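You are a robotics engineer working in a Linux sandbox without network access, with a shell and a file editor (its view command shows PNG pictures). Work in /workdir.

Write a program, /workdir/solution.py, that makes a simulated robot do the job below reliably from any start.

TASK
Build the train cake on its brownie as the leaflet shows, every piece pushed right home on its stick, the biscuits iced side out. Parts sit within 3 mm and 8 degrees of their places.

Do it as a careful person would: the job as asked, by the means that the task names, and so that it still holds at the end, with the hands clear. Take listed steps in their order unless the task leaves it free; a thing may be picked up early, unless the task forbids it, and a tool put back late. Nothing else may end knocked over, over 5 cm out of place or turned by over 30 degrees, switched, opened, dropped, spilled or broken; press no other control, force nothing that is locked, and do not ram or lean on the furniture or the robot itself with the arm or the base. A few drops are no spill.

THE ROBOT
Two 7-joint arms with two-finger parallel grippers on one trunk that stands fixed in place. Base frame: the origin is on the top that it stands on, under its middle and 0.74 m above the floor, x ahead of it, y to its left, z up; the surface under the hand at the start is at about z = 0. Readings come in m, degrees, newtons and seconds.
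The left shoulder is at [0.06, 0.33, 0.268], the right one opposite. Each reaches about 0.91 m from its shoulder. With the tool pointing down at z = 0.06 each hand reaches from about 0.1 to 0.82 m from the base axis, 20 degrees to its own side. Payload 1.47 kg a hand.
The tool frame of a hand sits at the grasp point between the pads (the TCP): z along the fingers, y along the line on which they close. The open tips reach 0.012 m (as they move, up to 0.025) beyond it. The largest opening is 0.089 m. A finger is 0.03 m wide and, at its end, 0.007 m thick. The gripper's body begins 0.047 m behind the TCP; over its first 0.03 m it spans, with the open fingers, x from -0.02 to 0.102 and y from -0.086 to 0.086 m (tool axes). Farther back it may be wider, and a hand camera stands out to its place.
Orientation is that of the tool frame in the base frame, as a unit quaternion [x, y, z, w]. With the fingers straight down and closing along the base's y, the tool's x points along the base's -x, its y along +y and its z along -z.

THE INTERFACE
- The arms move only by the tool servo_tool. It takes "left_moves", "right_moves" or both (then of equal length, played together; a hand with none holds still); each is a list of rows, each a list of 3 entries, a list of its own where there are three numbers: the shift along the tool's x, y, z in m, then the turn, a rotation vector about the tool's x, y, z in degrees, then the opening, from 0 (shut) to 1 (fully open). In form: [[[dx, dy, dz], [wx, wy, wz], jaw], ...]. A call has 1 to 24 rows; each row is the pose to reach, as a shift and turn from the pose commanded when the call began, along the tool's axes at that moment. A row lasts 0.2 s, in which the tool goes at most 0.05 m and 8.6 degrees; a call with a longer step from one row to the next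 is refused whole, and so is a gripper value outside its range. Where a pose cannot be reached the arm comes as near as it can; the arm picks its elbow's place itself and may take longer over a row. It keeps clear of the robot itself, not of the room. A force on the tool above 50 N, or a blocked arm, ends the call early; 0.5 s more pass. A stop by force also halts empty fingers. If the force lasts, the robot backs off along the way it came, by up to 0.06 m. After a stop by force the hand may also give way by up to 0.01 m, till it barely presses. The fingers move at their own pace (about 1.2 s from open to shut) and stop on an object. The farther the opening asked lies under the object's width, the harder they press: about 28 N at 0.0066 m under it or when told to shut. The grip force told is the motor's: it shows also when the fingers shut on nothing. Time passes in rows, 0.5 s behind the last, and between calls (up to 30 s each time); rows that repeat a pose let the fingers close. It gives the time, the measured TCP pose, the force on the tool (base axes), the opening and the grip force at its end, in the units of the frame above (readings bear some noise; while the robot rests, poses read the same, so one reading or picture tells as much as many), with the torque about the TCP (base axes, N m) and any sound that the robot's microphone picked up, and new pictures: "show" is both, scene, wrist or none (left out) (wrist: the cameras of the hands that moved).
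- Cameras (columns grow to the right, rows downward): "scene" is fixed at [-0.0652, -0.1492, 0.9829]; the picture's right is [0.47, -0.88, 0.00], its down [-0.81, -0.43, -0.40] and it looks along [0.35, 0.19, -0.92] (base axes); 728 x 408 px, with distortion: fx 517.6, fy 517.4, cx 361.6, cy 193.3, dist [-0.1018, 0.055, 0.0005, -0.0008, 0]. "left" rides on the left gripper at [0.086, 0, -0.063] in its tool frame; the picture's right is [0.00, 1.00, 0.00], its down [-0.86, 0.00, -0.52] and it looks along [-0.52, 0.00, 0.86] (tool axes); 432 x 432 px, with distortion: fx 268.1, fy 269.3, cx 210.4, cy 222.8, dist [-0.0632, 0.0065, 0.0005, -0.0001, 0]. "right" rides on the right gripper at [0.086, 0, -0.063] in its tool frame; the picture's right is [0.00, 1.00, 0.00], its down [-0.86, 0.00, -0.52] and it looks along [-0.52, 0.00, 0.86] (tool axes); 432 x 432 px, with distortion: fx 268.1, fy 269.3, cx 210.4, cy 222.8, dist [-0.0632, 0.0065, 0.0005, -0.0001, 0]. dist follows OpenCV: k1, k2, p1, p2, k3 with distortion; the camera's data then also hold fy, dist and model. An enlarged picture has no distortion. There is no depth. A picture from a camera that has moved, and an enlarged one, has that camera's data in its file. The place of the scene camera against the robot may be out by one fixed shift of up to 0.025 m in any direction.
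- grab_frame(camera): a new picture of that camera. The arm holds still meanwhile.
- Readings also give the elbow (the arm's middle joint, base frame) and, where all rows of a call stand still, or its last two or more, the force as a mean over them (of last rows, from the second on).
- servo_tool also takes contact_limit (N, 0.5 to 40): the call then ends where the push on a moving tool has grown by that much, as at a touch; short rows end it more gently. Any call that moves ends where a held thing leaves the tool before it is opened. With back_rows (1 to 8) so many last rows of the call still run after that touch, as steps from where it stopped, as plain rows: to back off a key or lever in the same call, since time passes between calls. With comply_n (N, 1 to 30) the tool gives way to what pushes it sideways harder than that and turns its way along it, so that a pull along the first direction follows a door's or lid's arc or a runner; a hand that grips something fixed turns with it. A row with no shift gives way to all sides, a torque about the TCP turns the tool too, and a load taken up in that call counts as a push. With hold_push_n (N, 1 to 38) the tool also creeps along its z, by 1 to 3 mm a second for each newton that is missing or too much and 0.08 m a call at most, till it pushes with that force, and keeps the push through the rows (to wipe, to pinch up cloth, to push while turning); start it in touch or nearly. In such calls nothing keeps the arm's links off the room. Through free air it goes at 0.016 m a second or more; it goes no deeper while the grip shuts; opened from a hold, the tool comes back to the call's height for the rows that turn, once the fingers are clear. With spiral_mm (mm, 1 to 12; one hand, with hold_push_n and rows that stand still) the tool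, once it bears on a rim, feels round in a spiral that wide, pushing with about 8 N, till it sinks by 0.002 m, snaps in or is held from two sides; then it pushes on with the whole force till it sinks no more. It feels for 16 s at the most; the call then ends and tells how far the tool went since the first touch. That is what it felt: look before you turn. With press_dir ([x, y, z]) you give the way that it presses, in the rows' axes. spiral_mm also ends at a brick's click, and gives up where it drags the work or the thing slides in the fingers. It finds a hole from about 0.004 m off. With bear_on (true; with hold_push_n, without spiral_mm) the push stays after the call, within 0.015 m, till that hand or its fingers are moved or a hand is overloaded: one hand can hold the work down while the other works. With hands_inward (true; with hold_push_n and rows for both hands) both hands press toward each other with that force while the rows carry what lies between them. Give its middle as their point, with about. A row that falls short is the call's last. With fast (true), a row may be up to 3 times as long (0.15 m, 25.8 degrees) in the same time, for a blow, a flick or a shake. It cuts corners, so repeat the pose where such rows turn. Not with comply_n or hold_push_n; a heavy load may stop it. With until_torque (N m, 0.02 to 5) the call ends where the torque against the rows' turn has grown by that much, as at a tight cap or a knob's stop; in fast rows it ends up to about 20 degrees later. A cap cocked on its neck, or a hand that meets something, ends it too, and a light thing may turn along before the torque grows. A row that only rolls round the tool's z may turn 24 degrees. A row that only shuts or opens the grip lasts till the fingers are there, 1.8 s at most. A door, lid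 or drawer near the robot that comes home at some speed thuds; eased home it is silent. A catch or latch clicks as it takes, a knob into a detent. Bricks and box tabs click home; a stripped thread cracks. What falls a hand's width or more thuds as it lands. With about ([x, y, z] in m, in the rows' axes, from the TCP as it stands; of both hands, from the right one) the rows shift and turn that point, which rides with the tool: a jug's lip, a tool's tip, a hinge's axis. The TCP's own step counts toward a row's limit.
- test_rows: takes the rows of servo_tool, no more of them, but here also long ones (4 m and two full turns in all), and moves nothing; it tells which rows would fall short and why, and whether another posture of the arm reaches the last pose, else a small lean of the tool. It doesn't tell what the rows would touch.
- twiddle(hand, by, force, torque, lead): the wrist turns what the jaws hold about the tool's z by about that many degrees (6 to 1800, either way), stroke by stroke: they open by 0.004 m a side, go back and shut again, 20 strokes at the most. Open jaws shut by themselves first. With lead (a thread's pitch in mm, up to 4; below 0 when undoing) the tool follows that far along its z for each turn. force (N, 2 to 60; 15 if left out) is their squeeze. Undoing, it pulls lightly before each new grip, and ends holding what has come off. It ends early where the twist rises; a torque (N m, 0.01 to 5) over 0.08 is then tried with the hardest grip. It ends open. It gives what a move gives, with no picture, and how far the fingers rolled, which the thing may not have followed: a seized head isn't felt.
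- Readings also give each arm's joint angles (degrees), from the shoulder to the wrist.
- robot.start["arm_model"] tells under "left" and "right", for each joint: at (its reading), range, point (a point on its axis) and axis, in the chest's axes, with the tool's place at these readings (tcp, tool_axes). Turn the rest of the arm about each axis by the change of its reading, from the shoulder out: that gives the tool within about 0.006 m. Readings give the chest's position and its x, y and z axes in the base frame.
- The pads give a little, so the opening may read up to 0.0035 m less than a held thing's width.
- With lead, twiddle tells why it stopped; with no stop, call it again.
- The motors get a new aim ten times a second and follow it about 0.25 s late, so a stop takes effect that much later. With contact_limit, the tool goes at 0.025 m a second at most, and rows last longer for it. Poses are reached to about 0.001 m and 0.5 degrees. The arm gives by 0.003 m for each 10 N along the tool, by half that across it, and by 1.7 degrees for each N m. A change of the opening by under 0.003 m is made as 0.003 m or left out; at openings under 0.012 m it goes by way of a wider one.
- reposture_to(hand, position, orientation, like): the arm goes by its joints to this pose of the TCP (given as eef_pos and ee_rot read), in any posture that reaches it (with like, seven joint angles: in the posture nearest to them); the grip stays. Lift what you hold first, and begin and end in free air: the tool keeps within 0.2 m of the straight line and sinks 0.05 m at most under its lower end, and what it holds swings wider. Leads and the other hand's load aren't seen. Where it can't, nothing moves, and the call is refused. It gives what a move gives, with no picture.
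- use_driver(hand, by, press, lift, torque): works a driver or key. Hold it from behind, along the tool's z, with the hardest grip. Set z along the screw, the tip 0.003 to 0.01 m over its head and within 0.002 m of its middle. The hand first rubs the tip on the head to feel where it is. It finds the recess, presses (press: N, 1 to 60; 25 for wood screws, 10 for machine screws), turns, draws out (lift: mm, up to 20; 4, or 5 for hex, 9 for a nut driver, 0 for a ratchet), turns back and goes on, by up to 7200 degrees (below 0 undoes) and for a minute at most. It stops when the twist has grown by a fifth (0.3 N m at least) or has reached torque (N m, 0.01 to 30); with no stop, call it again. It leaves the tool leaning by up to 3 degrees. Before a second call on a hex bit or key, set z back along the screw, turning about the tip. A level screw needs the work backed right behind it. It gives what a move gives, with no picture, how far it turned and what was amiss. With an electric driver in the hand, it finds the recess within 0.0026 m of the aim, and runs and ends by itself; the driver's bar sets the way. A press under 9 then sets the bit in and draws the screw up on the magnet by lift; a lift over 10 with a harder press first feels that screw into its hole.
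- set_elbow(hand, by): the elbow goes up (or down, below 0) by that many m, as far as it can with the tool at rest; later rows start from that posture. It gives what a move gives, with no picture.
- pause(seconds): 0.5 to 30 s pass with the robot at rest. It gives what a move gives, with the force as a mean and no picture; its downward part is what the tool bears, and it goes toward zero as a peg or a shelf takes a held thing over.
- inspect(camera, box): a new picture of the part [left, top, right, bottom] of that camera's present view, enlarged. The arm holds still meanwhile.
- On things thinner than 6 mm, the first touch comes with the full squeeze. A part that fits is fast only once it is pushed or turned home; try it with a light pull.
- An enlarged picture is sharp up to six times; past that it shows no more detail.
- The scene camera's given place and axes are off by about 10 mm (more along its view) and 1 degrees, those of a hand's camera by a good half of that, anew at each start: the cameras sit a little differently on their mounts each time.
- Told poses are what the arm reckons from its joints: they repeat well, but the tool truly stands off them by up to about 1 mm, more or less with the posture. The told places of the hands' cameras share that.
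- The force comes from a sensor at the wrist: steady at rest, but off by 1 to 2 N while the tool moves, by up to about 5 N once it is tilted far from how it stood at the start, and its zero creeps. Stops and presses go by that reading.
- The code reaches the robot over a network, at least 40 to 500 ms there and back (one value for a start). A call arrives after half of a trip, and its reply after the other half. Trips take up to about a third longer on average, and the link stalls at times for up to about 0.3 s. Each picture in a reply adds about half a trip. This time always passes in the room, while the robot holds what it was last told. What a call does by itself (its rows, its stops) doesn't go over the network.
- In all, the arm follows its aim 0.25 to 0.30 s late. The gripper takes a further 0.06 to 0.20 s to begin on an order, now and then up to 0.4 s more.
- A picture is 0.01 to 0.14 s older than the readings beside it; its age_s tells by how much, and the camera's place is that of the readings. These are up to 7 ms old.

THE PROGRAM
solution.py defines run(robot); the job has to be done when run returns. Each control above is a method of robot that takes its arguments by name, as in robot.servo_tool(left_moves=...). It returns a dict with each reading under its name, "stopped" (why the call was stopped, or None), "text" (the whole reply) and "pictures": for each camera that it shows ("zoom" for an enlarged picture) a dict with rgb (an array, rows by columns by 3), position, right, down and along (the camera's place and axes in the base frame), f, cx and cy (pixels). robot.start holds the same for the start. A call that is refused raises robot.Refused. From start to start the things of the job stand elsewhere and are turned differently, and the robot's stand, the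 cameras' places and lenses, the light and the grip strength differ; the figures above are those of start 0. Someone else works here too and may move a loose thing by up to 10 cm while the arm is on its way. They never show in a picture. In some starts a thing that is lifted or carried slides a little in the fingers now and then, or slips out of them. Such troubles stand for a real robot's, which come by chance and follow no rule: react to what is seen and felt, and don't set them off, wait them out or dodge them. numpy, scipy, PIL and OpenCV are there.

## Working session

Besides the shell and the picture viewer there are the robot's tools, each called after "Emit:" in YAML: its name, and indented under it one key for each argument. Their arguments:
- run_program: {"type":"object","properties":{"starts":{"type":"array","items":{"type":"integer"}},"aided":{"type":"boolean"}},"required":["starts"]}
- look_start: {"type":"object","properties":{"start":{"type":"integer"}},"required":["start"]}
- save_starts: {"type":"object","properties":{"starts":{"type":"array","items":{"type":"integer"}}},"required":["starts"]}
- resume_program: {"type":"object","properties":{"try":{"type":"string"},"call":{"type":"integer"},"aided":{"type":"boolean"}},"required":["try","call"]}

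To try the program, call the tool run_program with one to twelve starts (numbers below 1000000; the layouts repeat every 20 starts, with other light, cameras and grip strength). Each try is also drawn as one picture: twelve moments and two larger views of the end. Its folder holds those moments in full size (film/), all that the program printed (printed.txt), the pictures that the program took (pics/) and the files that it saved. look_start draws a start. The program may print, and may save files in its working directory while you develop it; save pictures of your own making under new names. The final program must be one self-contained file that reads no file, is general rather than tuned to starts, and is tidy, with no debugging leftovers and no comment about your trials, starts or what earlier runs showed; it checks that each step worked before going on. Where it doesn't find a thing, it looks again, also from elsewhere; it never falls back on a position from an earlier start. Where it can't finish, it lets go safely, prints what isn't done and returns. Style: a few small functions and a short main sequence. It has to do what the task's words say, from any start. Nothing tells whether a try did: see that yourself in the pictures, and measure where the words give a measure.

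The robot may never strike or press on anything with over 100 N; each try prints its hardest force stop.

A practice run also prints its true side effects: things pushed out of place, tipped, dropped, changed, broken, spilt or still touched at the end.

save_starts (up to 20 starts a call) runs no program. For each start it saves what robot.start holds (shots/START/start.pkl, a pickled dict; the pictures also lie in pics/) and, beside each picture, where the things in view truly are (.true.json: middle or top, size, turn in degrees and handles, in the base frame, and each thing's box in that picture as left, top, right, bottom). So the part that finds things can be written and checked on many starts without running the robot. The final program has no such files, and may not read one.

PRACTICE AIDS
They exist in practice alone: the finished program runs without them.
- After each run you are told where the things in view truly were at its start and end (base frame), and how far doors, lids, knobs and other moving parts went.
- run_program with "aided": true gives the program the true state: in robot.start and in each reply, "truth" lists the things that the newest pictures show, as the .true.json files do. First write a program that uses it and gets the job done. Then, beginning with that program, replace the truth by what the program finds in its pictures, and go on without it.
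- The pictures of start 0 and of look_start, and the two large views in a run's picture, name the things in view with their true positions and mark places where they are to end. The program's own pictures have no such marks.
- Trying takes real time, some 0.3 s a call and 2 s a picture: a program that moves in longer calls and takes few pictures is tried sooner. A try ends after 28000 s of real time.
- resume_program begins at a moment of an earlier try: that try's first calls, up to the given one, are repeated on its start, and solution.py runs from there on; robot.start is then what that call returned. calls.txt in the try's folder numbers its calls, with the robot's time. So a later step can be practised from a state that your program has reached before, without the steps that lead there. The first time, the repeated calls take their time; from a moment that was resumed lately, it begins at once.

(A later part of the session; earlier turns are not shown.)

Emit:
run_program:
  starts: [67,70,71,75,76,81,82,83,84,85,86,87]

```text
start 67: the program ran to its end; ended at 1390 s after 797 calls; force stops 0; side effects: none; picture: runs/050_start67/film.png
truly, at the start (base frame, m): brownie chassis middle [0.318, 0.064, 0.069], turned -91.0 degrees; small biscuit wheel middle [0.231, 0.234, 0.037], turned -92.0 degrees; large biscuit wheel middle [0.233, 0.319, 0.043], turned -92.0 degrees; ring sweet middle [0.236, 0.399, 0.035], turned -92.0 degrees; small biscuit wheel middle [0.247, -0.098, 0.037], turned -90.0 degrees; large biscuit wheel middle [0.248, -0.183, 0.043], turned -90.0 degrees; ring sweet middle [0.248, -0.263, 0.035], turned -90.0 degrees; swiss roll boiler middle [0.389, 0.266, 0.033], turned -22.0 degrees; chocolate biscuit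 middle [0.323, -0.262, 0.04], turned -90.0 degrees; cake cab middle [0.313, -0.186, 0.042], turned -59.0 degrees; chocolate roof middle [0.311, -0.072, 0.019], turned 97.0 degrees; wafer funnel middle [0.469, 0.454, 0.03], turned 165.0 degrees; gumdrop dome middle [0.424, -0.225, 0.028], turned 129.0 degrees; second train cake board middle [0.328, -0.182, 0.016], turned -90.0 degrees; train cake leaflet middle [0.593, 0.092, 0.133], turned -88.0 degrees; first train cake board middle [0.313, 0.317, 0.016], turned -92.0 degrees
truly, at the end (base frame, m): brownie chassis middle [0.32, 0.064, 0.069], turned -90.0 degrees; small biscuit wheel middle [0.273, 0.107, 0.036], turned 180.0 degrees; large biscuit wheel middle [0.377, 0.107, 0.042], turned 180.0 degrees; ring sweet middle [0.229, 0.086, 0.037], turned 90.0 degrees; small biscuit wheel middle [0.273, 0.021, 0.036], turned 0.0 degrees; large biscuit wheel middle [0.377, 0.021, 0.042], turned 0.0 degrees; ring sweet middle [0.228, 0.044, 0.037], turned -90.0 degrees; swiss roll boiler middle [0.288, 0.064, 0.081], turned -90.0 degrees; chocolate biscuit middle [0.239, 0.065, 0.082], turned -90.0 degrees; cake cab middle [0.38, 0.064, 0.09], turned -90.0 degrees; chocolate roof middle [0.38, 0.064, 0.135], turned 90.0 degrees; wafer funnel middle [0.269, 0.065, 0.117], turned 44.0 degrees; gumdrop dome middle [0.323, 0.064, 0.107], turned 21.0 degrees

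start 70: the program ran to its end; ended at 979 s after 670 calls; force stops 0; side effects: none; picture: runs/050_start70/film.png
truly, at the start (base frame, m): brownie chassis middle [0.32, -0.087, 0.069], turned -92.0 degrees; small biscuit wheel middle [0.255, 0.083, 0.037], turned -95.0 degrees; large biscuit wheel middle [0.262, 0.168, 0.043], turned -95.0 degrees; ring sweet middle [0.268, 0.248, 0.035], turned -95.0 degrees; small biscuit wheel middle [0.23, -0.243, 0.037], turned -87.0 degrees; large biscuit wheel middle [0.235, -0.328, 0.043], turned -87.0 degrees; ring sweet middle [0.239, -0.408, 0.035], turned -87.0 degrees; swiss roll boiler middle [0.38, 0.131, 0.033], turned 71.0 degrees; chocolate biscuit middle [0.314, -0.404, 0.04], turned -87.0 degrees; cake cab middle [0.345, -0.246, 0.042], turned 42.0 degrees; chocolate roof middle [0.38, -0.325, 0.019], turned 3.0 degrees; gumdrop dome middle [0.311, -0.341, 0.028], turned 125.0 degrees; train cake leaflet middle [0.587, -0.113, 0.133], turned -88.0 degrees; second train cake board middle [0.315, -0.323, 0.016], turned -87.0 degrees; first train cake board middle [0.342, 0.162, 0.016], turned -95.0 degrees
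truly, at the end (base frame, m): brownie chassis middle [0.321, -0.089, 0.069], turned -91.0 degrees; small biscuit wheel middle [0.275, -0.045, 0.036], turned 179.0 degrees; large biscuit wheel middle [0.379, -0.047, 0.042], turned 179.0 degrees; ring sweet middle [0.23, -0.067, 0.037], turned -91.0 degrees; small biscuit wheel middle [0.274, -0.131, 0.036], turned -1.0 degrees; large biscuit wheel middle [0.378, -0.134, 0.042], turned -1.0 degrees; ring sweet middle [0.23, -0.109, 0.038], turned 89.0 degrees; swiss roll boiler middle [0.289, -0.089, 0.081], turned -91.0 degrees; chocolate biscuit middle [0.24, -0.088, 0.082], turned -91.0 degrees; cake cab middle [0.382, -0.09, 0.09], turned 89.0 degrees; chocolate roof middle [0.382, -0.091, 0.135], turned 89.0 degrees; wafer funnel middle [0.27, -0.088, 0.117], turned -77.0 degrees; gumdrop dome middle [0.323, -0.09, 0.107], turned -139.0 degrees; second train cake board middle [0.315, -0.323, 0.016], turned -87.0 degrees

start 71: the program ran to its end; ended at 977 s after 658 calls; force stops 0; side effects: none; picture: runs/050_start71/film.png
truly, at the start (base frame, m): brownie chassis middle [0.25, 0.064, 0.069], turned -91.0 degrees; small biscuit wheel middle [0.195, 0.23, 0.037], turned -90.0 degrees; large biscuit wheel middle [0.195, 0.315, 0.043], turned -90.0 degrees; ring sweet middle [0.195, 0.395, 0.035], turned -90.0 degrees; small biscuit wheel middle [0.189, -0.09, 0.037], turned -87.0 degrees; large biscuit wheel middle [0.193, -0.175, 0.043], turned -87.0 degrees; ring sweet middle [0.196, -0.255, 0.035], turned -87.0 degrees; swiss roll boiler middle [0.282, 0.255, 0.033], turned -113.0 degrees; chocolate biscuit middle [0.271, -0.251, 0.04], turned -87.0 degrees; cake cab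 middle [0.272, -0.078, 0.042], turned 74.0 degrees; chocolate roof middle [0.338, -0.173, 0.019], turned 3.0 degrees; wafer funnel middle [0.411, 0.27, 0.013], turned -95.0 degrees; gumdrop dome middle [0.268, -0.174, 0.028], turned -30.0 degrees; second train cake board middle [0.272, -0.171, 0.016], turned -87.0 degrees; train cake leaflet middle [0.55, 0.072, 0.133], turned -90.0 degrees; first train cake board middle [0.275, 0.315, 0.016], turned -90.0 degrees
truly, at the end (base frame, m): brownie chassis middle [0.251, 0.064, 0.069], turned -91.0 degrees; small biscuit wheel middle [0.205, 0.108, 0.036], turned 179.0 degrees; large biscuit wheel middle [0.309, 0.107, 0.042], turned 179.0 degrees; ring sweet middle [0.16, 0.087, 0.037], turned 89.0 degrees; large biscuit wheel middle [0.307, 0.02, 0.042], turned -1.0 degrees; ring sweet middle [0.159, 0.045, 0.037], turned -91.0 degrees; swiss roll boiler middle [0.217, 0.065, 0.081], turned -91.0 degrees; chocolate biscuit middle [0.169, 0.066, 0.082], turned -91.0 degrees; cake cab middle [0.311, 0.063, 0.09], turned 89.0 degrees; chocolate roof middle [0.311, 0.063, 0.135], turned -92.0 degrees; wafer funnel middle [0.199, 0.066, 0.117], turned -32.0 degrees; gumdrop dome middle [0.252, 0.065, 0.107], turned -168.0 degrees; first train cake board middle [0.275, 0.315, 0.016], turned -90.0 degrees

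start 75: the program ran to its end; ended at 1221 s after 758 calls; force stops 0; side effects: none; picture: runs/050_start75/film.png
truly, at the start (base frame, m): brownie chassis middle [0.255, 0.094, 0.069], turned -88.0 degrees; small biscuit wheel middle [0.195, 0.23, 0.037], turned -90.0 degrees; large biscuit wheel middle [0.195, 0.315, 0.043], turned -90.0 degrees; ring sweet middle [0.195, 0.395, 0.035], turned -90.0 degrees; small biscuit wheel middle [0.201, -0.087, 0.037], turned -86.0 degrees; large biscuit wheel middle [0.207, -0.172, 0.043], turned -86.0 degrees; ring sweet middle [0.213, -0.252, 0.035], turned -86.0 degrees; swiss roll boiler middle [0.286, 0.311, 0.033], turned -87.0 degrees; chocolate biscuit middle [0.288, -0.246, 0.04], turned -86.0 degrees; cake cab middle [0.279, -0.053, 0.042], turned 126.0 degrees; chocolate roof middle [0.382, -0.184, 0.019], turned 24.0 degrees; wafer funnel middle [0.28, 0.379, 0.019], turned 77.0 degrees; gumdrop dome middle [0.272, -0.194, 0.028], turned 82.0 degrees; train cake leaflet middle [0.535, 0.093, 0.133], turned -93.0 degrees; first train cake board middle [0.275, 0.315, 0.016], turned -90.0 degrees; second train cake board middle [0.287, -0.166, 0.016], turned -86.0 degrees
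truly, at the end (base frame, m): brownie chassis middle [0.256, 0.093, 0.069], turned -88.0 degrees; small biscuit wheel middle [0.207, 0.135, 0.036], turned -178.0 degrees; large biscuit wheel middle [0.311, 0.138, 0.042], turned -178.0 degrees; ring sweet middle [0.164, 0.111, 0.037], turned 92.0 degrees; small biscuit wheel middle [0.21, 0.049, 0.036], turned 2.0 degrees; large biscuit wheel middle [0.314, 0.052, 0.042], turned 2.0 degrees; ring sweet middle [0.165, 0.069, 0.037], turned 92.0 degrees; swiss roll boiler middle [0.223, 0.092, 0.081], turned -88.0 degrees; chocolate biscuit middle [0.174, 0.091, 0.082], turned -88.0 degrees; cake cab middle [0.316, 0.096, 0.09], turned 92.0 degrees; chocolate roof middle [0.315, 0.096, 0.135], turned -89.0 degrees; wafer funnel middle [0.204, 0.092, 0.117], turned -22.0 degrees; gumdrop dome middle [0.259, 0.094, 0.107], turned 77.0 degrees; first train cake board middle [0.275, 0.315, 0.016], turned -90.0 degrees

start 76: the program ran to its end; ended at 1199 s after 774 calls; force stops 0; side effects: none; picture: runs/050_start76/film.png
truly, at the start (base frame, m): brownie chassis middle [0.271, -0.018, 0.069], turned -86.0 degrees; small biscuit wheel middle [0.209, 0.131, 0.037], turned -85.0 degrees; large biscuit wheel middle [0.202, 0.216, 0.043], turned -85.0 degrees; ring sweet middle [0.195, 0.295, 0.035], turned -85.0 degrees; small biscuit wheel middle [0.202, -0.177, 0.037], turned -96.0 degrees; large biscuit wheel middle [0.193, -0.262, 0.043], turned -96.0 degrees; swiss roll boiler middle [0.367, 0.144, 0.033], turned -9.0 degrees; chocolate biscuit middle [0.259, -0.349, 0.04], turned -96.0 degrees; cake cab middle [0.351, -0.171, 0.042], turned 79.0 degrees; chocolate roof middle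 [0.337, -0.282, 0.019], turned -6.0 degrees; wafer funnel middle [0.289, 0.239, 0.019], turned -115.0 degrees; gumdrop dome middle [0.264, -0.196, 0.028], turned -62.0 degrees; train cake leaflet middle [0.532, -0.041, 0.133], turned -94.0 degrees; first train cake board middle [0.282, 0.222, 0.016], turned -85.0 degrees; second train cake board middle [0.273, -0.27, 0.016], turned -96.0 degrees
truly, at the end (base frame, m): brownie chassis middle [0.274, -0.019, 0.069], turned -86.0 degrees; small biscuit wheel middle [0.224, 0.021, 0.036], turned -176.0 degrees; large biscuit wheel middle [0.328, 0.029, 0.042], turned -176.0 degrees; ring sweet middle [0.182, -0.004, 0.037], turned -86.0 degrees; small biscuit wheel middle [0.23, -0.065, 0.036], turned 4.0 degrees; large biscuit wheel middle [0.334, -0.058, 0.042], turned 4.0 degrees; ring sweet middle [0.184, -0.046, 0.037], turned -86.0 degrees; swiss roll boiler middle [0.241, -0.021, 0.081], turned -86.0 degrees; chocolate biscuit middle [0.193, -0.024, 0.082], turned -86.0 degrees; cake cab middle [0.334, -0.014, 0.09], turned 94.0 degrees; chocolate roof middle [0.334, -0.015, 0.135], turned 94.0 degrees; wafer funnel middle [0.223, -0.023, 0.117], turned -7.0 degrees; gumdrop dome middle [0.276, -0.02, 0.107], turned 155.0 degrees

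start 81: the program ran to its end; ended at 1001 s after 665 calls; force stops 0; side effects: none; picture: runs/050_start81/film.png
truly, at the start (base frame, m): brownie chassis middle [0.313, -0.066, 0.069], turned -90.0 degrees; small biscuit wheel middle [0.267, 0.082, 0.037], turned -83.0 degrees; large biscuit wheel middle [0.258, 0.166, 0.043], turned -83.0 degrees; ring sweet middle [0.249, 0.246, 0.035], turned -83.0 degrees; small biscuit wheel middle [0.245, -0.23, 0.037], turned -90.0 degrees; large biscuit wheel middle [0.245, -0.315, 0.043], turned -90.0 degrees; ring sweet middle [0.245, -0.395, 0.035], turned -90.0 degrees; swiss roll boiler middle [0.382, 0.102, 0.033], turned 150.0 degrees; chocolate biscuit middle [0.32, -0.395, 0.04], turned -90.0 degrees; cake cab middle [0.311, -0.203, 0.042], turned 61.0 degrees; chocolate roof middle [0.438, -0.268, 0.019], turned 67.0 degrees; wafer funnel middle [0.358, 0.229, 0.019], turned -117.0 degrees; gumdrop dome middle [0.292, -0.27, 0.028], turned -39.0 degrees; train cake leaflet middle [0.598, 0.017, 0.133], turned -88.0 degrees; second train cake board middle [0.325, -0.315, 0.016], turned -90.0 degrees; first train cake board middle [0.337, 0.175, 0.016], turned -83.0 degrees
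truly, at the end (base frame, m): brownie chassis middle [0.313, -0.065, 0.069], turned -90.0 degrees; small biscuit wheel middle [0.266, -0.021, 0.036], turned 180.0 degrees; large biscuit wheel middle [0.37, -0.022, 0.042], turned 180.0 degrees; ring sweet middle [0.222, -0.043, 0.037], turned -90.0 degrees; small biscuit wheel middle [0.266, -0.108, 0.036], turned 0.0 degrees; large biscuit wheel middle [0.37, -0.108, 0.042], turned 0.0 degrees; ring sweet middle [0.222, -0.085, 0.038], turned 90.0 degrees; swiss roll boiler middle [0.28, -0.065, 0.081], turned -91.0 degrees; chocolate biscuit middle [0.231, -0.064, 0.082], turned -91.0 degrees; cake cab middle [0.373, -0.065, 0.09], turned 90.0 degrees; chocolate roof middle [0.373, -0.065, 0.135], turned 90.0 degrees; wafer funnel middle [0.261, -0.064, 0.117], turned -35.0 degrees; gumdrop dome middle [0.314, -0.065, 0.107], turned 32.0 degrees

start 82: the program ran to its end; ended at 1057 s after 676 calls; force stops 0; side effects: none; picture: runs/050_start82/film.png
truly, at the start (base frame, m): brownie chassis middle [0.304, -0.028, 0.069], turned -88.0 degrees; small biscuit wheel middle [0.245, 0.13, 0.037], turned -90.0 degrees; large biscuit wheel middle [0.245, 0.215, 0.043], turned -90.0 degrees; ring sweet middle [0.245, 0.295, 0.035], turned -90.0 degrees; small biscuit wheel middle [0.245, -0.18, 0.037], turned -90.0 degrees; large biscuit wheel middle [0.245, -0.265, 0.043], turned -90.0 degrees; ring sweet middle [0.245, -0.345, 0.035], turned -90.0 degrees; swiss roll boiler middle [0.433, 0.141, 0.033], turned 83.0 degrees; chocolate biscuit middle [0.32, -0.345, 0.04], turned -90.0 degrees; cake cab middle [0.328, -0.163, 0.042], turned 100.0 degrees; chocolate roof middle [0.424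, -0.193, 0.019], turned 36.0 degrees; wafer funnel middle [0.317, 0.319, 0.019], turned -14.0 degrees; gumdrop dome middle [0.302, -0.29, 0.028], turned 112.0 degrees; train cake leaflet middle [0.605, -0.025, 0.133], turned -90.0 degrees; second train cake board middle [0.325, -0.265, 0.016], turned -90.0 degrees; first train cake board middle [0.325, 0.215, 0.016], turned -90.0 degrees
truly, at the end (base frame, m): brownie chassis middle [0.306, -0.029, 0.069], turned -88.0 degrees; small biscuit wheel middle [0.258, 0.013, 0.036], turned -178.0 degrees; large biscuit wheel middle [0.362, 0.017, 0.042], turned -178.0 degrees; ring sweet middle [0.214, -0.011, 0.037], turned -88.0 degrees; small biscuit wheel middle [0.261, -0.073, 0.036], turned 2.0 degrees; large biscuit wheel middle [0.365, -0.07, 0.042], turned 2.0 degrees; ring sweet middle [0.216, -0.053, 0.037], turned 92.0 degrees; swiss roll boiler middle [0.274, -0.029, 0.081], turned -88.0 degrees; chocolate biscuit middle [0.225, -0.031, 0.082], turned -88.0 degrees; cake cab middle [0.366, -0.027, 0.09], turned 92.0 degrees; chocolate roof middle [0.367, -0.027, 0.135], turned 92.0 degrees; wafer funnel middle [0.255, -0.03, 0.117], turned -41.0 degrees; gumdrop dome middle [0.308, -0.027, 0.107], turned -167.0 degrees

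start 83: the program ran to its end; ended at 1147 s after 677 calls; force stops 0; side effects: none; picture: runs/050_start83/film.png
truly, at the start (base frame, m): brownie chassis middle [0.235, 0.028, 0.069], turned 96.0 degrees; small biscuit wheel middle [0.245, 0.18, 0.037], turned -90.0 degrees; large biscuit wheel middle [0.245, 0.265, 0.043], turned -90.0 degrees; ring sweet middle [0.245, 0.345, 0.035], turned -90.0 degrees; small biscuit wheel middle [0.248, -0.15, 0.037], turned -85.0 degrees; large biscuit wheel middle [0.255, -0.235, 0.043], turned -85.0 degrees; ring sweet middle [0.261, -0.315, 0.035], turned -85.0 degrees; swiss roll boiler middle [0.34, 0.162, 0.033], turned -93.0 degrees; chocolate biscuit middle [0.336, -0.309, 0.04], turned -85.0 degrees; cake cab middle [0.339, -0.116, 0.042], turned 77.0 degrees; chocolate roof middle [0.354, -0.232, 0.019], turned 24.0 degrees; wafer funnel middle [0.295, 0.304, 0.019], turned 40.0 degrees; gumdrop dome middle [0.432, -0.275, 0.028], turned -1.0 degrees; train cake leaflet middle [0.601, 0.039, 0.133], turned -92.0 degrees; second train cake board middle [0.335, -0.229, 0.016], turned -85.0 degrees; first train cake board middle [0.325, 0.265, 0.016], turned -90.0 degrees
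truly, at the end (base frame, m): brownie chassis middle [0.233, 0.026, 0.069], turned 96.0 degrees; small biscuit wheel middle [0.275, 0.074, 0.036], turned -174.0 degrees; large biscuit wheel middle [0.172, 0.063, 0.042], turned -174.0 degrees; ring sweet middle [0.326, 0.015, 0.037], turned -84.0 degrees; small biscuit wheel middle [0.285, -0.012, 0.036], turned 6.0 degrees; large biscuit wheel middle [0.181, -0.023, 0.042], turned 6.0 degrees; ring sweet middle [0.322, 0.057, 0.037], turned -84.0 degrees; swiss roll boiler middle [0.266, 0.03, 0.081], turned 96.0 degrees; chocolate biscuit middle [0.315, 0.035, 0.082], turned 96.0 degrees; cake cab middle [0.174, 0.019, 0.09], turned 96.0 degrees; chocolate roof middle [0.174, 0.02, 0.135], turned 96.0 degrees; wafer funnel middle [0.285, 0.031, 0.117], turned -175.0 degrees; gumdrop dome middle [0.232, 0.025, 0.107], turned -64.0 degrees

start 84: the program ran to its end; ended at 1046 s after 698 calls; force stops 0; side effects: none; picture: runs/050_start84/film.png
truly, at the start (base frame, m): brownie chassis middle [0.304, -0.015, 0.069], turned -89.0 degrees; small biscuit wheel middle [0.251, 0.134, 0.037], turned -74.0 degrees; large biscuit wheel middle [0.227, 0.216, 0.043], turned -74.0 degrees; ring sweet middle [0.205, 0.293, 0.035], turned -74.0 degrees; small biscuit wheel middle [0.24, -0.177, 0.037], turned -91.0 degrees; large biscuit wheel middle [0.239, -0.262, 0.043], turned -91.0 degrees; ring sweet middle [0.238, -0.342, 0.035], turned -91.0 degrees; swiss roll boiler middle [0.403, 0.246, 0.033], turned 10.0 degrees; chocolate biscuit middle [0.313, -0.343, 0.04], turned -91.0 degrees; cake cab middle [0.344, -0.156, 0.042], turned -37.0 degrees; chocolate roof middle [0.414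, -0.277, 0.019], turned 102.0 degrees; wafer funnel middle [0.346, 0.17, 0.019], turned -107.0 degrees; gumdrop dome middle [0.323, -0.29, 0.028], turned 79.0 degrees; train cake leaflet middle [0.587, -0.073, 0.133], turned -92.0 degrees; second train cake board middle [0.319, -0.263, 0.016], turned -91.0 degrees; first train cake board middle [0.304, 0.238, 0.016], turned -74.0 degrees
truly, at the end (base frame, m): brownie chassis middle [0.305, -0.015, 0.069], turned -89.0 degrees; small biscuit wheel middle [0.257, 0.027, 0.036], turned -179.0 degrees; large biscuit wheel middle [0.361, 0.029, 0.042], turned -179.0 degrees; ring sweet middle [0.213, 0.005, 0.037], turned -89.0 degrees; small biscuit wheel middle [0.258, -0.059, 0.036], turned 1.0 degrees; large biscuit wheel middle [0.362, -0.058, 0.042], turned 1.0 degrees; ring sweet middle [0.213, -0.037, 0.037], turned 91.0 degrees; swiss roll boiler middle [0.272, -0.016, 0.081], turned -89.0 degrees; chocolate biscuit middle [0.223, -0.017, 0.082], turned -89.0 degrees; cake cab middle [0.365, -0.014, 0.09], turned -90.0 degrees; chocolate roof middle [0.365, -0.015, 0.135], turned 90.0 degrees; wafer funnel middle [0.253, -0.016, 0.117], turned -50.0 degrees; gumdrop dome middle [0.306, -0.015, 0.107], turned -52.0 degrees

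start 85: the program ran to its end; ended at 1212 s after 698 calls; force stops 0; side effects: none; picture: runs/050_start85/film.png
truly, at the start (base frame, m): brownie chassis middle [0.321, -0.004, 0.069], turned -91.0 degrees; small biscuit wheel middle [0.254, 0.136, 0.037], turned -84.0 degrees; large biscuit wheel middle [0.245, 0.22, 0.043], turned -84.0 degrees; ring sweet middle [0.236, 0.3, 0.035], turned -84.0 degrees; small biscuit wheel middle [0.245, -0.18, 0.037], turned -90.0 degrees; large biscuit wheel middle [0.245, -0.265, 0.043], turned -90.0 degrees; ring sweet middle [0.245, -0.345, 0.035], turned -90.0 degrees; swiss roll boiler middle [0.296, 0.236, 0.033], turned 14.0 degrees; chocolate biscuit middle [0.32, -0.345, 0.04], turned -90.0 degrees; cake cab middle [0.328, -0.184, 0.042], turned 116.0 degrees; chocolate roof middle [0.439, -0.151, 0.019], turned -167.0 degrees; wafer funnel middle [0.351, 0.138, 0.019], turned 66.0 degrees; gumdrop dome middle [0.507, -0.357, 0.011], turned 114.0 degrees; train cake leaflet middle [0.605, -0.025, 0.133], turned -90.0 degrees; first train cake board middle [0.324, 0.229, 0.016], turned -84.0 degrees; second train cake board middle [0.325, -0.265, 0.016], turned -90.0 degrees
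truly, at the end (base frame, m): brownie chassis middle [0.323, -0.005, 0.069], turned -90.0 degrees; small biscuit wheel middle [0.276, 0.039, 0.036], turned 180.0 degrees; large biscuit wheel middle [0.38, 0.038, 0.042], turned 180.0 degrees; ring sweet middle [0.231, 0.017, 0.037], turned -90.0 degrees; small biscuit wheel middle [0.276, -0.047, 0.036], turned 0.0 degrees; large biscuit wheel middle [0.38, -0.049, 0.042], turned 0.0 degrees; ring sweet middle [0.231, -0.025, 0.037], turned -91.0 degrees; swiss roll boiler middle [0.29, -0.005, 0.081], turned -90.0 degrees; chocolate biscuit middle [0.242, -0.005, 0.082], turned -90.0 degrees; cake cab middle [0.383, -0.006, 0.09], turned 90.0 degrees; chocolate roof middle [0.383, -0.006, 0.135], turned 90.0 degrees; wafer funnel middle [0.271, -0.005, 0.117], turned -136.0 degrees; gumdrop dome middle [0.325, -0.006, 0.107], turned -83.0 degrees

start 86: the program ran to its end; ended at 1195 s after 819 calls; force stops 0; side effects: none; picture: runs/050_start86/film.png
truly, at the start (base frame, m): brownie chassis middle [0.253, 0.021, 0.069], turned -88.0 degrees; small biscuit wheel middle [0.194, 0.178, 0.037], turned -94.0 degrees; large biscuit wheel middle [0.2, 0.262, 0.043], turned -94.0 degrees; ring sweet middle [0.206, 0.342, 0.035], turned -94.0 degrees; small biscuit wheel middle [0.195, -0.13, 0.037], turned -90.0 degrees; large biscuit wheel middle [0.195, -0.215, 0.043], turned -90.0 degrees; ring sweet middle [0.195, -0.295, 0.035], turned -90.0 degrees; swiss roll boiler middle [0.382, 0.185, 0.033], turned -155.0 degrees; chocolate biscuit middle [0.27, -0.295, 0.04], turned -90.0 degrees; cake cab middle [0.285, -0.11, 0.042], turned 162.0 degrees; chocolate roof middle [0.371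, -0.232, 0.019], turned 100.0 degrees; wafer funnel middle [0.409, 0.314, 0.017], turned -123.0 degrees; gumdrop dome middle [0.386, -0.112, 0.028], turned -11.0 degrees; second train cake board middle [0.275, -0.215, 0.016], turned -90.0 degrees; train cake leaflet middle [0.547, 0.033, 0.133], turned -90.0 degrees; first train cake board middle [0.28, 0.257, 0.016], turned -94.0 degrees
truly, at the end (base frame, m): brownie chassis middle [0.255, 0.02, 0.069], turned -88.0 degrees; small biscuit wheel middle [0.207, 0.062, 0.036], turned -178.0 degrees; large biscuit wheel middle [0.311, 0.065, 0.042], turned -178.0 degrees; ring sweet middle [0.163, 0.039, 0.037], turned -88.0 degrees; small biscuit wheel middle [0.21, -0.024, 0.036], turned 1.0 degrees; large biscuit wheel middle [0.314, -0.023, 0.042], turned 2.0 degrees; ring sweet middle [0.164, -0.003, 0.037], turned -88.0 degrees; swiss roll boiler middle [0.222, 0.019, 0.081], turned -88.0 degrees; chocolate biscuit middle [0.174, 0.017, 0.082], turned -88.0 degrees; cake cab middle [0.315, 0.022, 0.09], turned -88.0 degrees; chocolate roof middle [0.315, 0.021, 0.135], turned -88.0 degrees; wafer funnel middle [0.203, 0.018, 0.117], turned -174.0 degrees; gumdrop dome middle [0.257, 0.021, 0.107], turned -133.0 degrees

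start 87: the program ran to its end; ended at 1157 s after 703 calls; force stops 0; side effects: none; picture: runs/050_start87/film.png
truly, at the start (base frame, m): brownie chassis middle [0.318, 0.064, 0.069], turned -91.0 degrees; small biscuit wheel middle [0.231, 0.234, 0.037], turned -92.0 degrees; large biscuit wheel middle [0.233, 0.319, 0.043], turned -92.0 degrees; ring sweet middle [0.236, 0.399, 0.035], turned -92.0 degrees; small biscuit wheel middle [0.247, -0.098, 0.037], turned -90.0 degrees; large biscuit wheel middle [0.248, -0.183, 0.043], turned -90.0 degrees; ring sweet middle [0.248, -0.263, 0.035], turned -90.0 degrees; swiss roll boiler middle [0.389, 0.266, 0.033], turned -22.0 degrees; chocolate biscuit middle [0.323, -0.262, 0.04], turned -90.0 degrees; cake cab middle [0.313, -0.186, 0.042], turned -59.0 degrees; chocolate roof middle [0.311, -0.072, 0.019], turned 97.0 degrees; wafer funnel middle [0.469, 0.454, 0.03], turned 165.0 degrees; gumdrop dome middle [0.424, -0.225, 0.028], turned 129.0 degrees; train cake leaflet middle [0.593, 0.092, 0.133], turned -88.0 degrees; second train cake board middle [0.328, -0.182, 0.016], turned -90.0 degrees; first train cake board middle [0.313, 0.317, 0.016], turned -92.0 degrees
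truly, at the end (base frame, m): brownie chassis middle [0.319, 0.063, 0.069], turned -91.0 degrees; small biscuit wheel middle [0.273, 0.107, 0.036], turned 179.0 degrees; large biscuit wheel middle [0.377, 0.105, 0.042], turned 179.0 degrees; ring sweet middle [0.228, 0.086, 0.037], turned -91.0 degrees; small biscuit wheel middle [0.271, 0.021, 0.036], turned -1.0 degrees; large biscuit wheel middle [0.375, 0.019, 0.042], turned -1.0 degrees; ring sweet middle [0.227, 0.044, 0.038], turned -91.0 degrees; swiss roll boiler middle [0.286, 0.064, 0.081], turned -91.0 degrees; chocolate biscuit middle [0.237, 0.065, 0.082], turned -91.0 degrees; cake cab middle [0.379, 0.063, 0.09], turned 89.0 degrees; chocolate roof middle [0.379, 0.062, 0.135], turned 89.0 degrees; wafer funnel middle [0.267, 0.065, 0.117], turned 63.0 degrees; gumdrop dome middle [0.32, 0.064, 0.107], turned 21.0 degrees
```

```bash
cd /workdir; python dg.py 050 9 | cut -c1-150; cat runs/050_start*/printed.txt | head
```

```text
050_start67      25
   596|| found funnel 0.43 @[469.8 452.4 28.9]
   701|| found gumdrop 0.45 @[422.3 -225.3 40.9]
   844|| found ring sweet 0.45 @[247.3 -262.2 36.9]
   950|rear right w| confirm ring sweet 0.35 @[236.2 399.6 36.5] d<[-0.2 -0.0 -0.0] [-0.0 -0.1 -0.1]>
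  1037|front left w| confirm small wheel 0.42 @[247.1 -98.3 36.8] d<[0.2 -0.3 0.2] [-0.0 -0.3 0.4]>
  1037|front left w| confirm gumdrop 0.44 @[424.1 -227.3 43.1] d<[1.8 -2.0 2.2] [-0.4 -0.7 0.0]>
  1037|front left w| confirm ring sweet 0.38 @[246.6 -261.6 36.4] d<[-0.7 0.6 -0.6] [0.0 -0.2 0.2]>
  1124|rear left wh| confirm gumdrop 0.44 @[423.7 -226.2 42.0] d<[1.4 -1.0 1.1] [-0.3 -0.4 0.0]>
  1125|rear left wh| confirm ring sweet 0.30 @[245.7 -263.8 37.3] d<[-1.6 -1.6 0.4] [-0.0 -0.2 -0.1]>
050_start70      9
   608|front right | confirm ring sweet 0.44 @[268.2 248.6 34.7] d<[0.2 0.2 0.1] [-0.0 0.2 -0.2]>
   683|rear right w| confirm ring sweet 0.36 @[268.9 248.5 34.7] d<[0.9 0.1 0.2] [-0.0 -0.1 -0.1]>
   780|front left w| confirm ring sweet 0.42 @[239.5 -407.9 34.9] d<[-0.0 -0.1 -0.0] [0.1 -0.8 0.7]>
   948|right buffer| confirm ring sweet 0.37 @[268.4 248.5 34.4] d<[-0.2 0.2 0.0] [0.0 0.0 -0.5]>
  1176|left buffer| seated left buffer 0.90 1 <[-0.1 -0.1 -1.6] [0.2 -0.1 0.0]>
  1326|boiler| in hand 0.81 12 @[8.3 -0.0 12.5] d<[0.5 0.4 8.1] [-5.8 0.1 -0.1]> 1.80
  1506|cab| no plan 1 2
  1552|cab| felt to 6.80
  1689|dome| in hand 0.83 12 @[10.1 0.0 33.0] d<[2.0 -0.3 4.5] [0.5 -0.6 -0.3]> 4.40
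050_start71      7
   699|front right | confirm ring sweet 0.42 @[195.7 394.9 34.5] d<[0.2 -0.3 -0.2] [-0.0 -0.2 -0.2]>
   867|front left w| confirm gumdrop 0.44 @[268.3 -173.7 28.0] d<[0.2 -0.6 0.3] [0.3 -0.4 -0.0]>
   867|front left w| confirm ring sweet 0.39 @[195.6 -254.3 36.0] d<[-0.3 -0.9 0.2] [-0.1 0.3 -0.9]>
  1028|right buffer| confirm ring sweet 0.42 @[195.2 394.7 34.5] d<[-0.1 0.3 -0.1] [-0.0 0.0 -0.7]>
  1428|cab| no plan 1 2
  1470|cab| felt to 6.80
  1754|funnel| seated boiler door 0.36 5 <[0.2 -0.1 -0.3] [0.0 -0.8 -0.0]>
050_start75      20
   714|front right | confirm ring sweet 0.41 @[194.4 395.1 35.2] d<[0.2 -0.6 -0.4] [-0.0 -0.2 -0.5]>
   892|front left w| confirm ring sweet 0.36 @[212.1 -251.2 34.7] d<[-0.0 0.1 0.0] [-0.0 0.2 -0.7]>
   973|rear left wh| confirm roof 0.43 @[382.3 -183.7 19.1] d<[0.7 -0.5 -0.2] [-1.2 -0.1 -0.2]>
  1063|right buffer| confirm ring sweet 0.39 @[194.2 396.1 34.5] d<[-0.3 0.5 -0.2] [0.0 0.0 -0.2]>
  1156|left buffer| confirm gumdrop 0.43 @[271.5 -195.0 26.9] d<[0.5 0.7 0.1] [-0.1 0.0 -0.0]>
  1156|left buffer| confirm ring sweet 0.30 @[213.2 -251.2 34.7] d<[0.2 0.2 -0.0] [-0.0 -0.0 0.6]>
  1239|left buffer| seated left buffer 0.67 5 <[0.1 0.0 2.0] [1.1 -0.2 -0.0]>
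  1364|boiler door| confirm chocolate biscuit 0.43 @[287.3 -246.0 39.5] d<[0.1 -0.7 0.2] [-0.1 0.7 -0.8]>
  1460|cab| confirm roof 0.36 @[382.0 -183.6 19.0] d<[0.6 -0.4 -0.2] [-1.0 -1.0 0.8]>
050_start76      20
   681|front right | in hand 0.91 2 @[9.4 -0.1 8.6] d<[-0.0 0.4 -3.3] [-0.0 0.1 0.0]> 15.70
   724|rear right w| confirm ring sweet 0.41 @[195.8 296.4 35.0] d<[0.7 1.6 0.6] [-0.0 0.1 -0.0]>
   822|front left w| confirm ring sweet 0.41 @[185.9 -342.5 34.2] d<[1.9 0.2 0.3] [-0.0 -0.2 -0.1]>
   909|rear left wh| confirm ring sweet 0.43 @[185.9 -342.9 34.0] d<[1.8 -0.2 0.1] [-0.0 -0.3 0.3]>
  1085|left buffer| confirm ring sweet 0.31 @[183.9 -340.6 34.4] d<[-0.9 1.2 0.4] [0.1 0.5 -0.2]>
  1092|left buffer| no plan 2 1752
  1124|left buffer| no plan 1 15
  1155|left buffer| felt to 6.46
  1160|left buffer| seated left buffer 0.69 5 <[-0.1 -0.0 -4.3] [-0.1 -0.1 0.0]> x2
050_start81      7
   724|rear right w| confirm ring sweet 0.40 @[249.2 246.8 34.4] d<[2.5 2.0 1.1] [0.0 -0.2 -0.2]>
  1089|left buffer| confirm ring sweet 0.38 @[245.6 -395.3 37.5] d<[0.8 0.6 0.2] [-0.0 -1.2 -1.9]>
  1167|left buffer| seated left buffer 0.69 5 <[0.1 -0.0 -2.5] [0.2 2.8 0.0]>
  1383|cab| confirm gumdrop 0.41 @[294.4 -270.6 42.2] d<[1.4 0.5 -0.5] [0.6 -0.2 -0.2]>
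  1406|cab| no plan 1 2
  1456|cab| felt to 6.80
  1475|roof| confirm gumdrop 0.43 @[293.4 -272.9 42.7] d<[0.4 -1.7 0.1] [-0.1 0.8 0.0]>
050_start82      7
   678|front right | confirm ring sweet 0.35 @[244.3 295.2 35.4] d<[-0.9 -0.1 -0.4] [0.0 -0.0 0.1]>
   937|rear left wh| confirm ring sweet 0.44 @[245.0 -344.4 34.9] d<[0.0 -0.3 0.1] [0.0 0.0 0.0]>
  1035|right buffer| confirm ring sweet 0.33 @[245.9 295.2 34.4] d<[0.4 0.1 -0.1] [0.1 0.7 -0.9]>
  1216|left buffer| seated left buffer 0.91 2 <[0.1 -0.1 -1.8] [0.5 1.5 0.0]>
  1284|boiler| in hand 0.78 12 @[8.7 0.1 8.4] d<[-0.4 0.5 4.0] [-2.2 -0.0 0.1]> 2.00
  1479|cab| no plan 1 2
  1537|cab| felt to 6.80
050_start83      5
   683|front right | confirm ring sweet 0.39 @[260.2 -316.3 35.1] d<[0.6 -0.8 0.5] [-0.0 -0.1 -0.4]>
  1249|left buffer| seated left buffer 0.91 1 <[-0.2 -0.1 -1.5] [0.3 0.7 0.0]>
  1309|boiler| in hand 0.77 12 @[8.3 0.2 7.9] d<[0.4 0.2 5.0] [0.2 -0.2 0.2]> 1.80
  1539|cab| no plan 1 2
  1600|cab| felt to 6.80
050_start84      22
   701|| found gumdrop 0.46 @[322.2 -289.5 41.9]
   734|| found ring sweet 0.44 @[202.6 292.7 34.4]
   769|front right | confirm ring sweet 0.35 @[206.4 293.3 35.3] d<[3.8 0.6 0.9] [-0.1 -0.0 -0.4]>
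   853|rear right w| confirm ring sweet 0.33 @[204.4 291.8 34.2] d<[1.7 -1.0 -0.3] [0.0 -0.1 -0.2]>
   949|front left w| confirm gumdrop 0.44 @[322.3 -289.2 41.5] d<[0.1 0.3 -0.5] [0.2 -0.4 0.1]>
   949|front left w| confirm ring sweet 0.24 @[238.6 -346.1 37.9] d<[1.2 -2.9 2.0] [0.0 -0.1 0.0]>
  1037|rear left wh| confirm gumdrop 0.42 @[322.1 -288.9 41.9] d<[-0.1 0.6 -0.0] [-0.0 0.4 -0.0]>
  1131|right buffer| confirm ring sweet 0.42 @[204.8 293.3 34.9] d<[-0.2 -0.1 -0.1] [-0.0 0.1 -0.2]>
  1222|left buffer| confirm ring sweet 0.33 @[237.3 -340.0 38.3] d<[-0.5 -0.5 0.2] [0.0 0.5 0.8]>
050_start85      17
   722|front right | confirm ring sweet 0.40 @[235.6 299.8 34.9] d<[0.7 -0.2 0.0] [0.1 -0.1 0.4]>
   808|rear right w| confirm ring sweet 0.34 @[235.8 301.7 35.6] d<[0.8 1.7 0.7] [0.0 -0.1 -0.1]>
   910|front left w| confirm ring sweet 0.41 @[243.5 -344.0 35.6] d<[-0.7 -0.3 0.0] [0.1 -0.2 0.8]>
   986|rear left wh| confirm large wheel 0.39 @[244.8 -264.9 43.8] d<[0.3 -0.2 0.3] [0.0 -1.2 0.3]>
   986|rear left wh| confirm ring sweet 0.39 @[244.3 -344.2 35.9] d<[0.1 -0.6 0.2] [-0.0 -0.3 -0.3]>
  1208|left buffer| in hand 0.90 1 @[11.5 -0.0 19.1] d<[0.0 -0.0 1.1] [-0.0 7.1 -0.2]> 16.60
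  1288|boiler| touched [0.1 0.2 1.7] [-0.3 -0.4 0.3]
  1303|boiler| in hand 0.79 12 @[7.9 0.2 12.6] d<[-0.2 0.1 2.7] [-0.2 -0.2 0.2]> 1.90
  1317|boiler| in hand 0.84 12 @[8.2 0.2 16.0] d<[0.4 0.0 3.4] [-2.0 0.2 -0.1]> 1.90
050_start86      16
   699|front right | confirm ring sweet 0.34 @[205.8 343.8 36.1] d<[1.6 0.3 0.6] [0.0 -0.1 0.1]>
   774|rear right w| confirm ring sweet 0.39 @[205.2 343.9 35.8] d<[0.9 0.4 0.2] [-0.1 -0.1 -1.0]>
  1133|left buffer| no plan 2 2114
  1164|left buffer| no plan 1 16
  1198|left buffer| felt to 6.46
  1203|left buffer| seated left buffer 0.79 5 <[-0.1 0.1 5.5] [-0.1 0.1 0.0]> x2
  1241|left buffer| in hand 0.48 6 @[12.0 0.0 14.3] d<[-0.0 0.0 -0.1] [0.0 -1.5 -0.0]> 16.40
  1502|cab| no plan 1 2
  1551|cab| felt to 6.80
050_start87      10
   673|front right | confirm ring sweet 0.43 @[235.4 397.9 35.8] d<[-1.5 -1.1 -1.0] [-0.0 0.1 -0.7]>
   949|rear left wh| confirm ring sweet 0.39 @[247.3 -262.5 35.2] d<[-0.2 -0.0 0.0] [-0.0 -0.2 -0.4]>
  1137|left buffer| confirm ring sweet 0.39 @[247.8 -263.4 34.3] d<[0.1 -0.3 -0.1] [-0.0 -0.5 0.5]>
  1472|cab| no plan 1 2
  1534|cab| felt to 6.80
  1790|funnel| no plan 2 0 x3
  1790|funnel| no plan 2 142
  1791|funnel| no plan 2 179
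  1814|funnel| no plan 1 3
```

View /workdir/runs/050_start71/film.png

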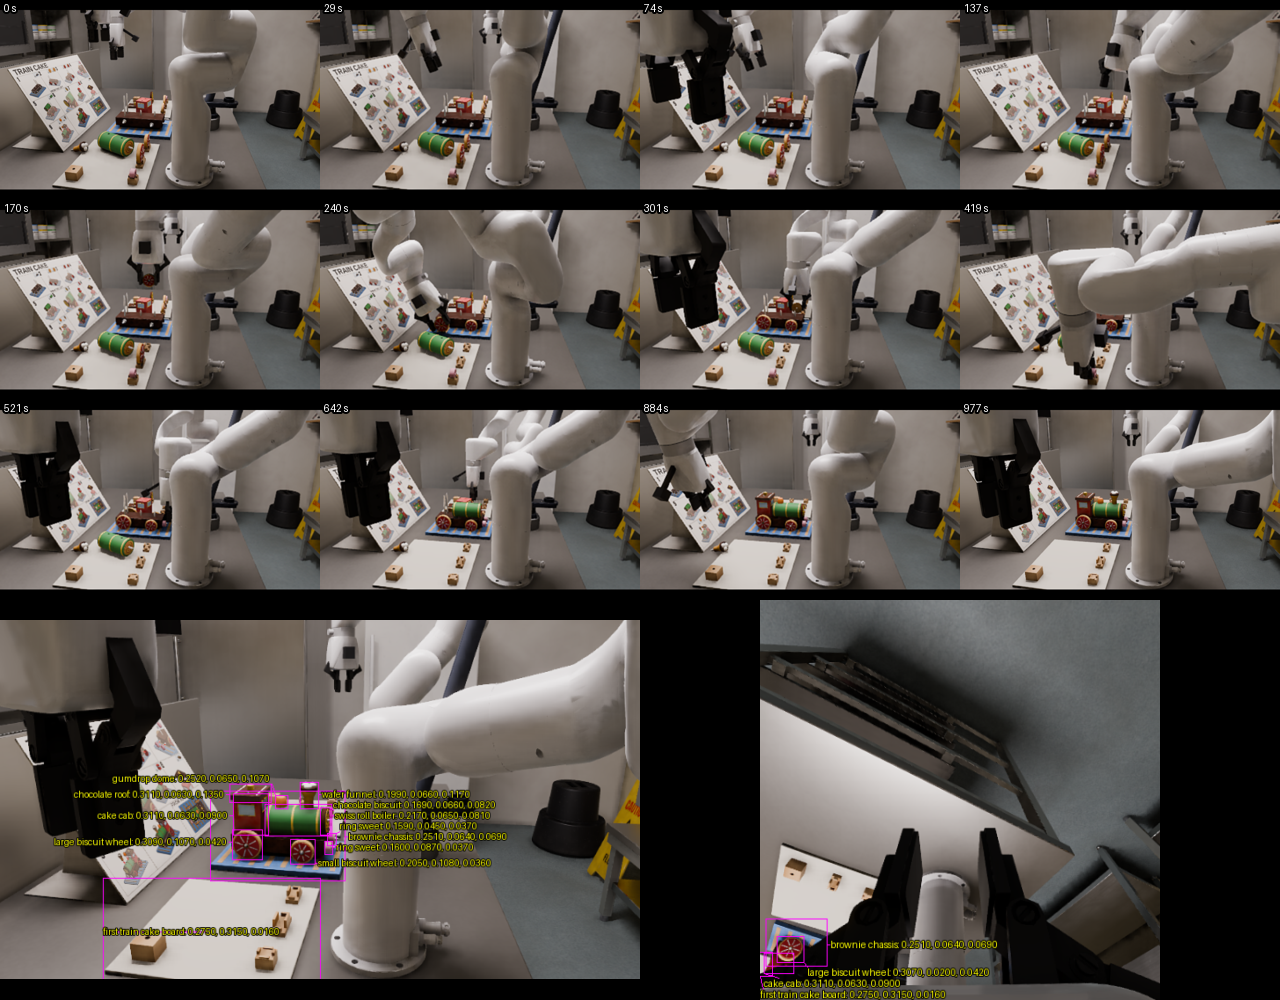

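```bash
cd /workdir && grep "seated front left" runs/050_start71/log.txt | cut -c1-100; for s in 76 86 75; do echo "--- $s"; awk '/===== left buffer/,/===== boiler /' runs/050_start$s/log.txt | grep -v "confirm\|flips\|evidence" | cut -c1-150 | tail -32; grep "seated.*buffer" runs/050_start$s/log.txt | tail -2; done
```

```text
 934   seated front left wheel 0.93 1 <[0.1 -0.1 0.1] [-0.1 0.4 0.0]>
1749   seated front left wheel 0.55 5 <[0.1 -0.5 0.3] [-0.9 -2.2 0.0]>
--- 76
     (d045)
1143   base 0.97 @[272.5 -18.3 68.3] d<[-0.3 0.1 0.1] [0.2 0.1 -0.1]> [97.1]
     (d046)
1147     out 21.40 push -0.00 side [-0.0 -0.0 -0.2] g 16.70 [-0.1 -0.2 -0.0]
1149     out 18.40 push -0.01 side [-0.0 0.1 0.0] g 16.60 [0.1 -0.1 0.1]
1151     out 15.40 push 0.20 side [-0.0 0.0 -0.0] g 16.30 [0.3 -0.1 -0.1]
1153     out 12.40 push 0.09 side [-0.0 0.1 -0.0] g 16.70 [0.4 0.0 -0.2]
1155     out 6.46 push 0.29 side [-0.0 0.1 -0.0] g 15.90 [0.4 -0.2 0.0]
1155   felt to 6.46
1158   base 0.92 @[272.6 -18.2 68.3] d<[0.2 -0.2 0.0] [-0.3 -0.1 0.2]> [91.8]
     (d047)
1160   seated left buffer 0.69 5 <[-0.1 -0.0 -4.3] [-0.1 -0.1 0.0]>
     (d048)
1170   base 0.76 @[272.9 -18.1 68.1] d<[0.4 0.1 -0.2] [0.1 -0.1 -0.2]> [75.7]
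     (d049)
1170   seated left buffer 0.94 2 <[0.7 -0.3 -5.6] [0.1 -0.1 0.0]>
     (d050)
1177 plan right 2.95 grasp 2.07 strain [0.1] crowd [0.8] checks 825 <[171.6 -46.4 51.6] az 4 lean 0 to -176>
     (d051)
1200   grip 16.10 21.6/16.6 21.6/16.8 21.6/16.1 21.6/16.9
1201   in hand 0.62 6 @[12.1 0.0 14.7] d<[-0.0 0.0 -0.4] [0.0 0.5 0.0]> 16.90
     (d052)
1209     out 3.00 push -0.32 side [-0.0 0.3 -0.6] g 16.80 [-0.5 0.2 -0.1]
1212     out 1.50 push -0.63 side [-0.0 0.5 -0.4] g 16.60 [0.4 -0.3 0.1]
1215     out 0.00 push 1.13 side [0.0 -0.3 -0.5] g 16.00 [-0.3 0.1 -0.0]
1218     out -1.50 push 4.09 side [-0.0 0.3 0.8] g 16.00 [-1.0 -0.0 0.3]
1218   felt to -1.50
1224   base 0.95 @[273.1 -17.9 67.9] d<[0.2 0.1 -0.2] [-0.0 -0.0 0.2]> [95.3]
     (d053)
1224   seated left buffer 0.69 5 <[0.0 -0.1 0.0] [0.1 0.3 0.0]>
     (d054)
1224 ===== boiler 478.60 589.10
1984   seated right buffer 0.63 5 <[0.1 -0.8 0.5] [-0.3 -0.1 -0.0]>
1984   seated left buffer 0.70 5 <[0.5 -0.2 0.2] [-2.9 -0.5 0.0]>
--- 86
     (d046)
1186     out 21.40 push -0.10 side [0.0 -0.1 -0.1] g 16.50 [-0.3 0.7 0.0]
1188     out 18.40 push -0.20 side [0.0 -0.0 -0.1] g 16.10 [0.0 0.4 0.8]
1190     out 15.40 push -0.09 side [0.0 -0.2 -0.1] g 16.80 [0.0 0.7 0.7]
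1194     out 12.40 push -0.28 side [0.0 -0.6 -0.6] g 16.20 [0.1 0.2 0.7]
1198     out 6.46 push -0.09 side [0.0 -0.4 -0.7] g 16.80 [-0.1 0.6 0.4]
1198   felt to 6.46
1203   base 0.93 @[253.2 20.3 68.3] d<[-0.0 0.0 -0.1] [-0.3 0.1 0.2]> [93.0]
     (d047)
1203   seated left buffer 0.79 5 <[-0.1 0.1 5.5] [-0.1 0.1 0.0]>
     (d048)
1212   base 0.71 @[253.7 20.6 68.5] d<[0.3 0.6 0.3] [0.2 0.1 -0.1]> [70.7 70.1]
     (d049)
1212   seated left buffer 0.92 3 <[0.8 0.3 6.9] [0.6 0.1 -0.0]>
     (d050)
1220 plan right 3.00 grasp 2.07 strain [0.1] crowd [0.8] checks 875 <[151.2 -3.5 52.3] az 2 lean 0 to 2>
     (d051)
1241   grip 16.10 21.8/16.7 21.8/17.3 21.8/16.3 21.8/16.4
1241   in hand 0.48 6 @[12.0 0.0 14.3] d<[-0.0 0.0 -0.1] [0.0 -1.5 -0.0]> 16.40
     (d052)
1250     out 3.92 push -1.17 side [-0.1 1.9 -3.8] g 16.50 [0.4 0.1 -0.1]
1253     out 3.00 push -0.24 side [-0.0 1.1 -2.3] g 16.10 [0.5 -0.6 0.2]
1256     out 1.50 push 0.24 side [0.0 -1.1 0.5] g 15.50 [-0.2 0.0 0.6]
1260     out 0.00 push 0.02 side [0.0 -0.6 -0.3] g 15.30 [-0.7 0.6 0.0]
1263     out -1.50 push 3.13 side [-0.1 2.1 -1.8] g 15.90 [-1.2 0.4 0.0]
1267     out -3 push 5.41 side [0.0 -0.0 1.0] g 15.90 [-2.1 -0.2 0.5]
1267   felt to -3
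1273   base 0.98 @[253.9 20.7 67.9] d<[0.6 -0.2 -0.6] [-0.2 -0.3 -0.1]> [97.6]
     (d053)
1274   seated left buffer 0.67 5 <[-0.0 -0.0 0.0] [-0.0 0.0 0.0]>
     (d054)
1274 ===== boiler 463.20 570.40
2065   seated right buffer 0.56 5 <[-0.4 -1.3 0.6] [-3.2 -0.8 0.0]>
2066   seated left buffer 0.68 5 <[0.2 -0.2 0.7] [-0.3 -4.0 0.0]>
--- 75
1156   recheck ring sweet 0.78 @[213.0 -251.3 34.7] d<[0.9 -0.1 0.0] [0.5 -5.3 -0.7]>
1165 plan right 6.35 grasp 3.47 strain [0.4 0.6] crowd [1.1 0.8] checks 730 <[224.1 -244.9 55.1] az 5 lean 15 to 98> <[153.4 69.3 58.0] az -178 lean 0
     (d041)
1183   grip 16.10 21.9/16.6 21.9/16.8 21.9/16.2 21.9/16.4
1187   in hand 0.83 6 @[-12.5 -0.3 21.1] d<[0.0 -0.3 -0.0] [0.0 -1.1 -0.2]> 16.80
     (d042)
1188 plan right 1.36 grasp 0 strain [0.6] crowd [0.8] checks 7 <[153.4 69.6 58.5] az -178 lean 1 to 2>
1202   in hand 0.87 2 @[-12.4 -0.4 22.2] d<[0.0 -0.1 1.0] [-0.0 -1.1 0.1]> 16.50
     (d043)
1203   base 0.67 @[256.5 92.2 67.5] d<[0.7 -1.5 -0.1] [-0.1 0.1 -0.3]> [66.8 67.6]
     (d044)
1207   in hand 0.95 1 @[-12.4 -0.4 21.7] d<[0.0 0.0 -0.5] [-0.0 0.5 0.1]> 16.80
     (d045)
1208   base 0.63 @[256.5 92.3 67.8] d<[-0.0 -0.1 0.2] [-0.2 -0.0 -0.3]> [63.4 63.8]
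     (d046)
1212     out 21.40 push 0.00 side [0.0 -0.1 -0.0] g 16.80 [0.4 -0.3 0.2]
1214     out 18.40 push 0.10 side [-0.0 0.0 -0.1] g 16.30 [0.4 0.3 -0.0]
1217     out 15.40 push 0.30 side [-0.0 0.0 -0.0] g 16.20 [0.2 0.7 0.1]
1220     out 12.40 push 0.00 side [0.0 -0.2 -0.0] g 16.20 [0.6 0.1 -0.0]
1224     out 3.00 push -0.08 side [0.0 -0.8 0.0] g 16.00 [0.4 0.5 -0.2]
1228     out 1.50 push 0.52 side [0.0 -0.9 0.4] g 16.30 [0.4 0.4 -0.1]
1232     out 0.00 push 2.62 side [0.0 -0.7 0.4] g 17.00 [-0.0 0.3 0.1]
1232   felt to 0.00
1239   base 0.68 @[256.5 93.0 68.1] d<[0.1 0.6 0.3] [-0.0 -0.0 0.2]> [68.3 67.8]
     (d047)
1239   seated left buffer 0.67 5 <[0.1 0.0 2.0] [1.1 -0.2 -0.0]>
     (d048)
1259   base 0.81 @[255.9 93.5 67.9] d<[-0.6 0.7 -0.2] [0.1 0.0 0.3]> [80.6]
     (d049)
1259   seated left buffer 0.90 1 <[0.4 -0.3 0.6] [0.7 0.1 -0.0]>
     (d050)
1259 ===== boiler 587.80 572.90
2021   seated right buffer 0.59 5 <[-0.0 0.3 -0.5] [0.3 2.2 -0.0]>
2022   seated left buffer 0.65 5 <[-0.1 0.5 0.7] [-1.2 -0.4 0.0]>
```

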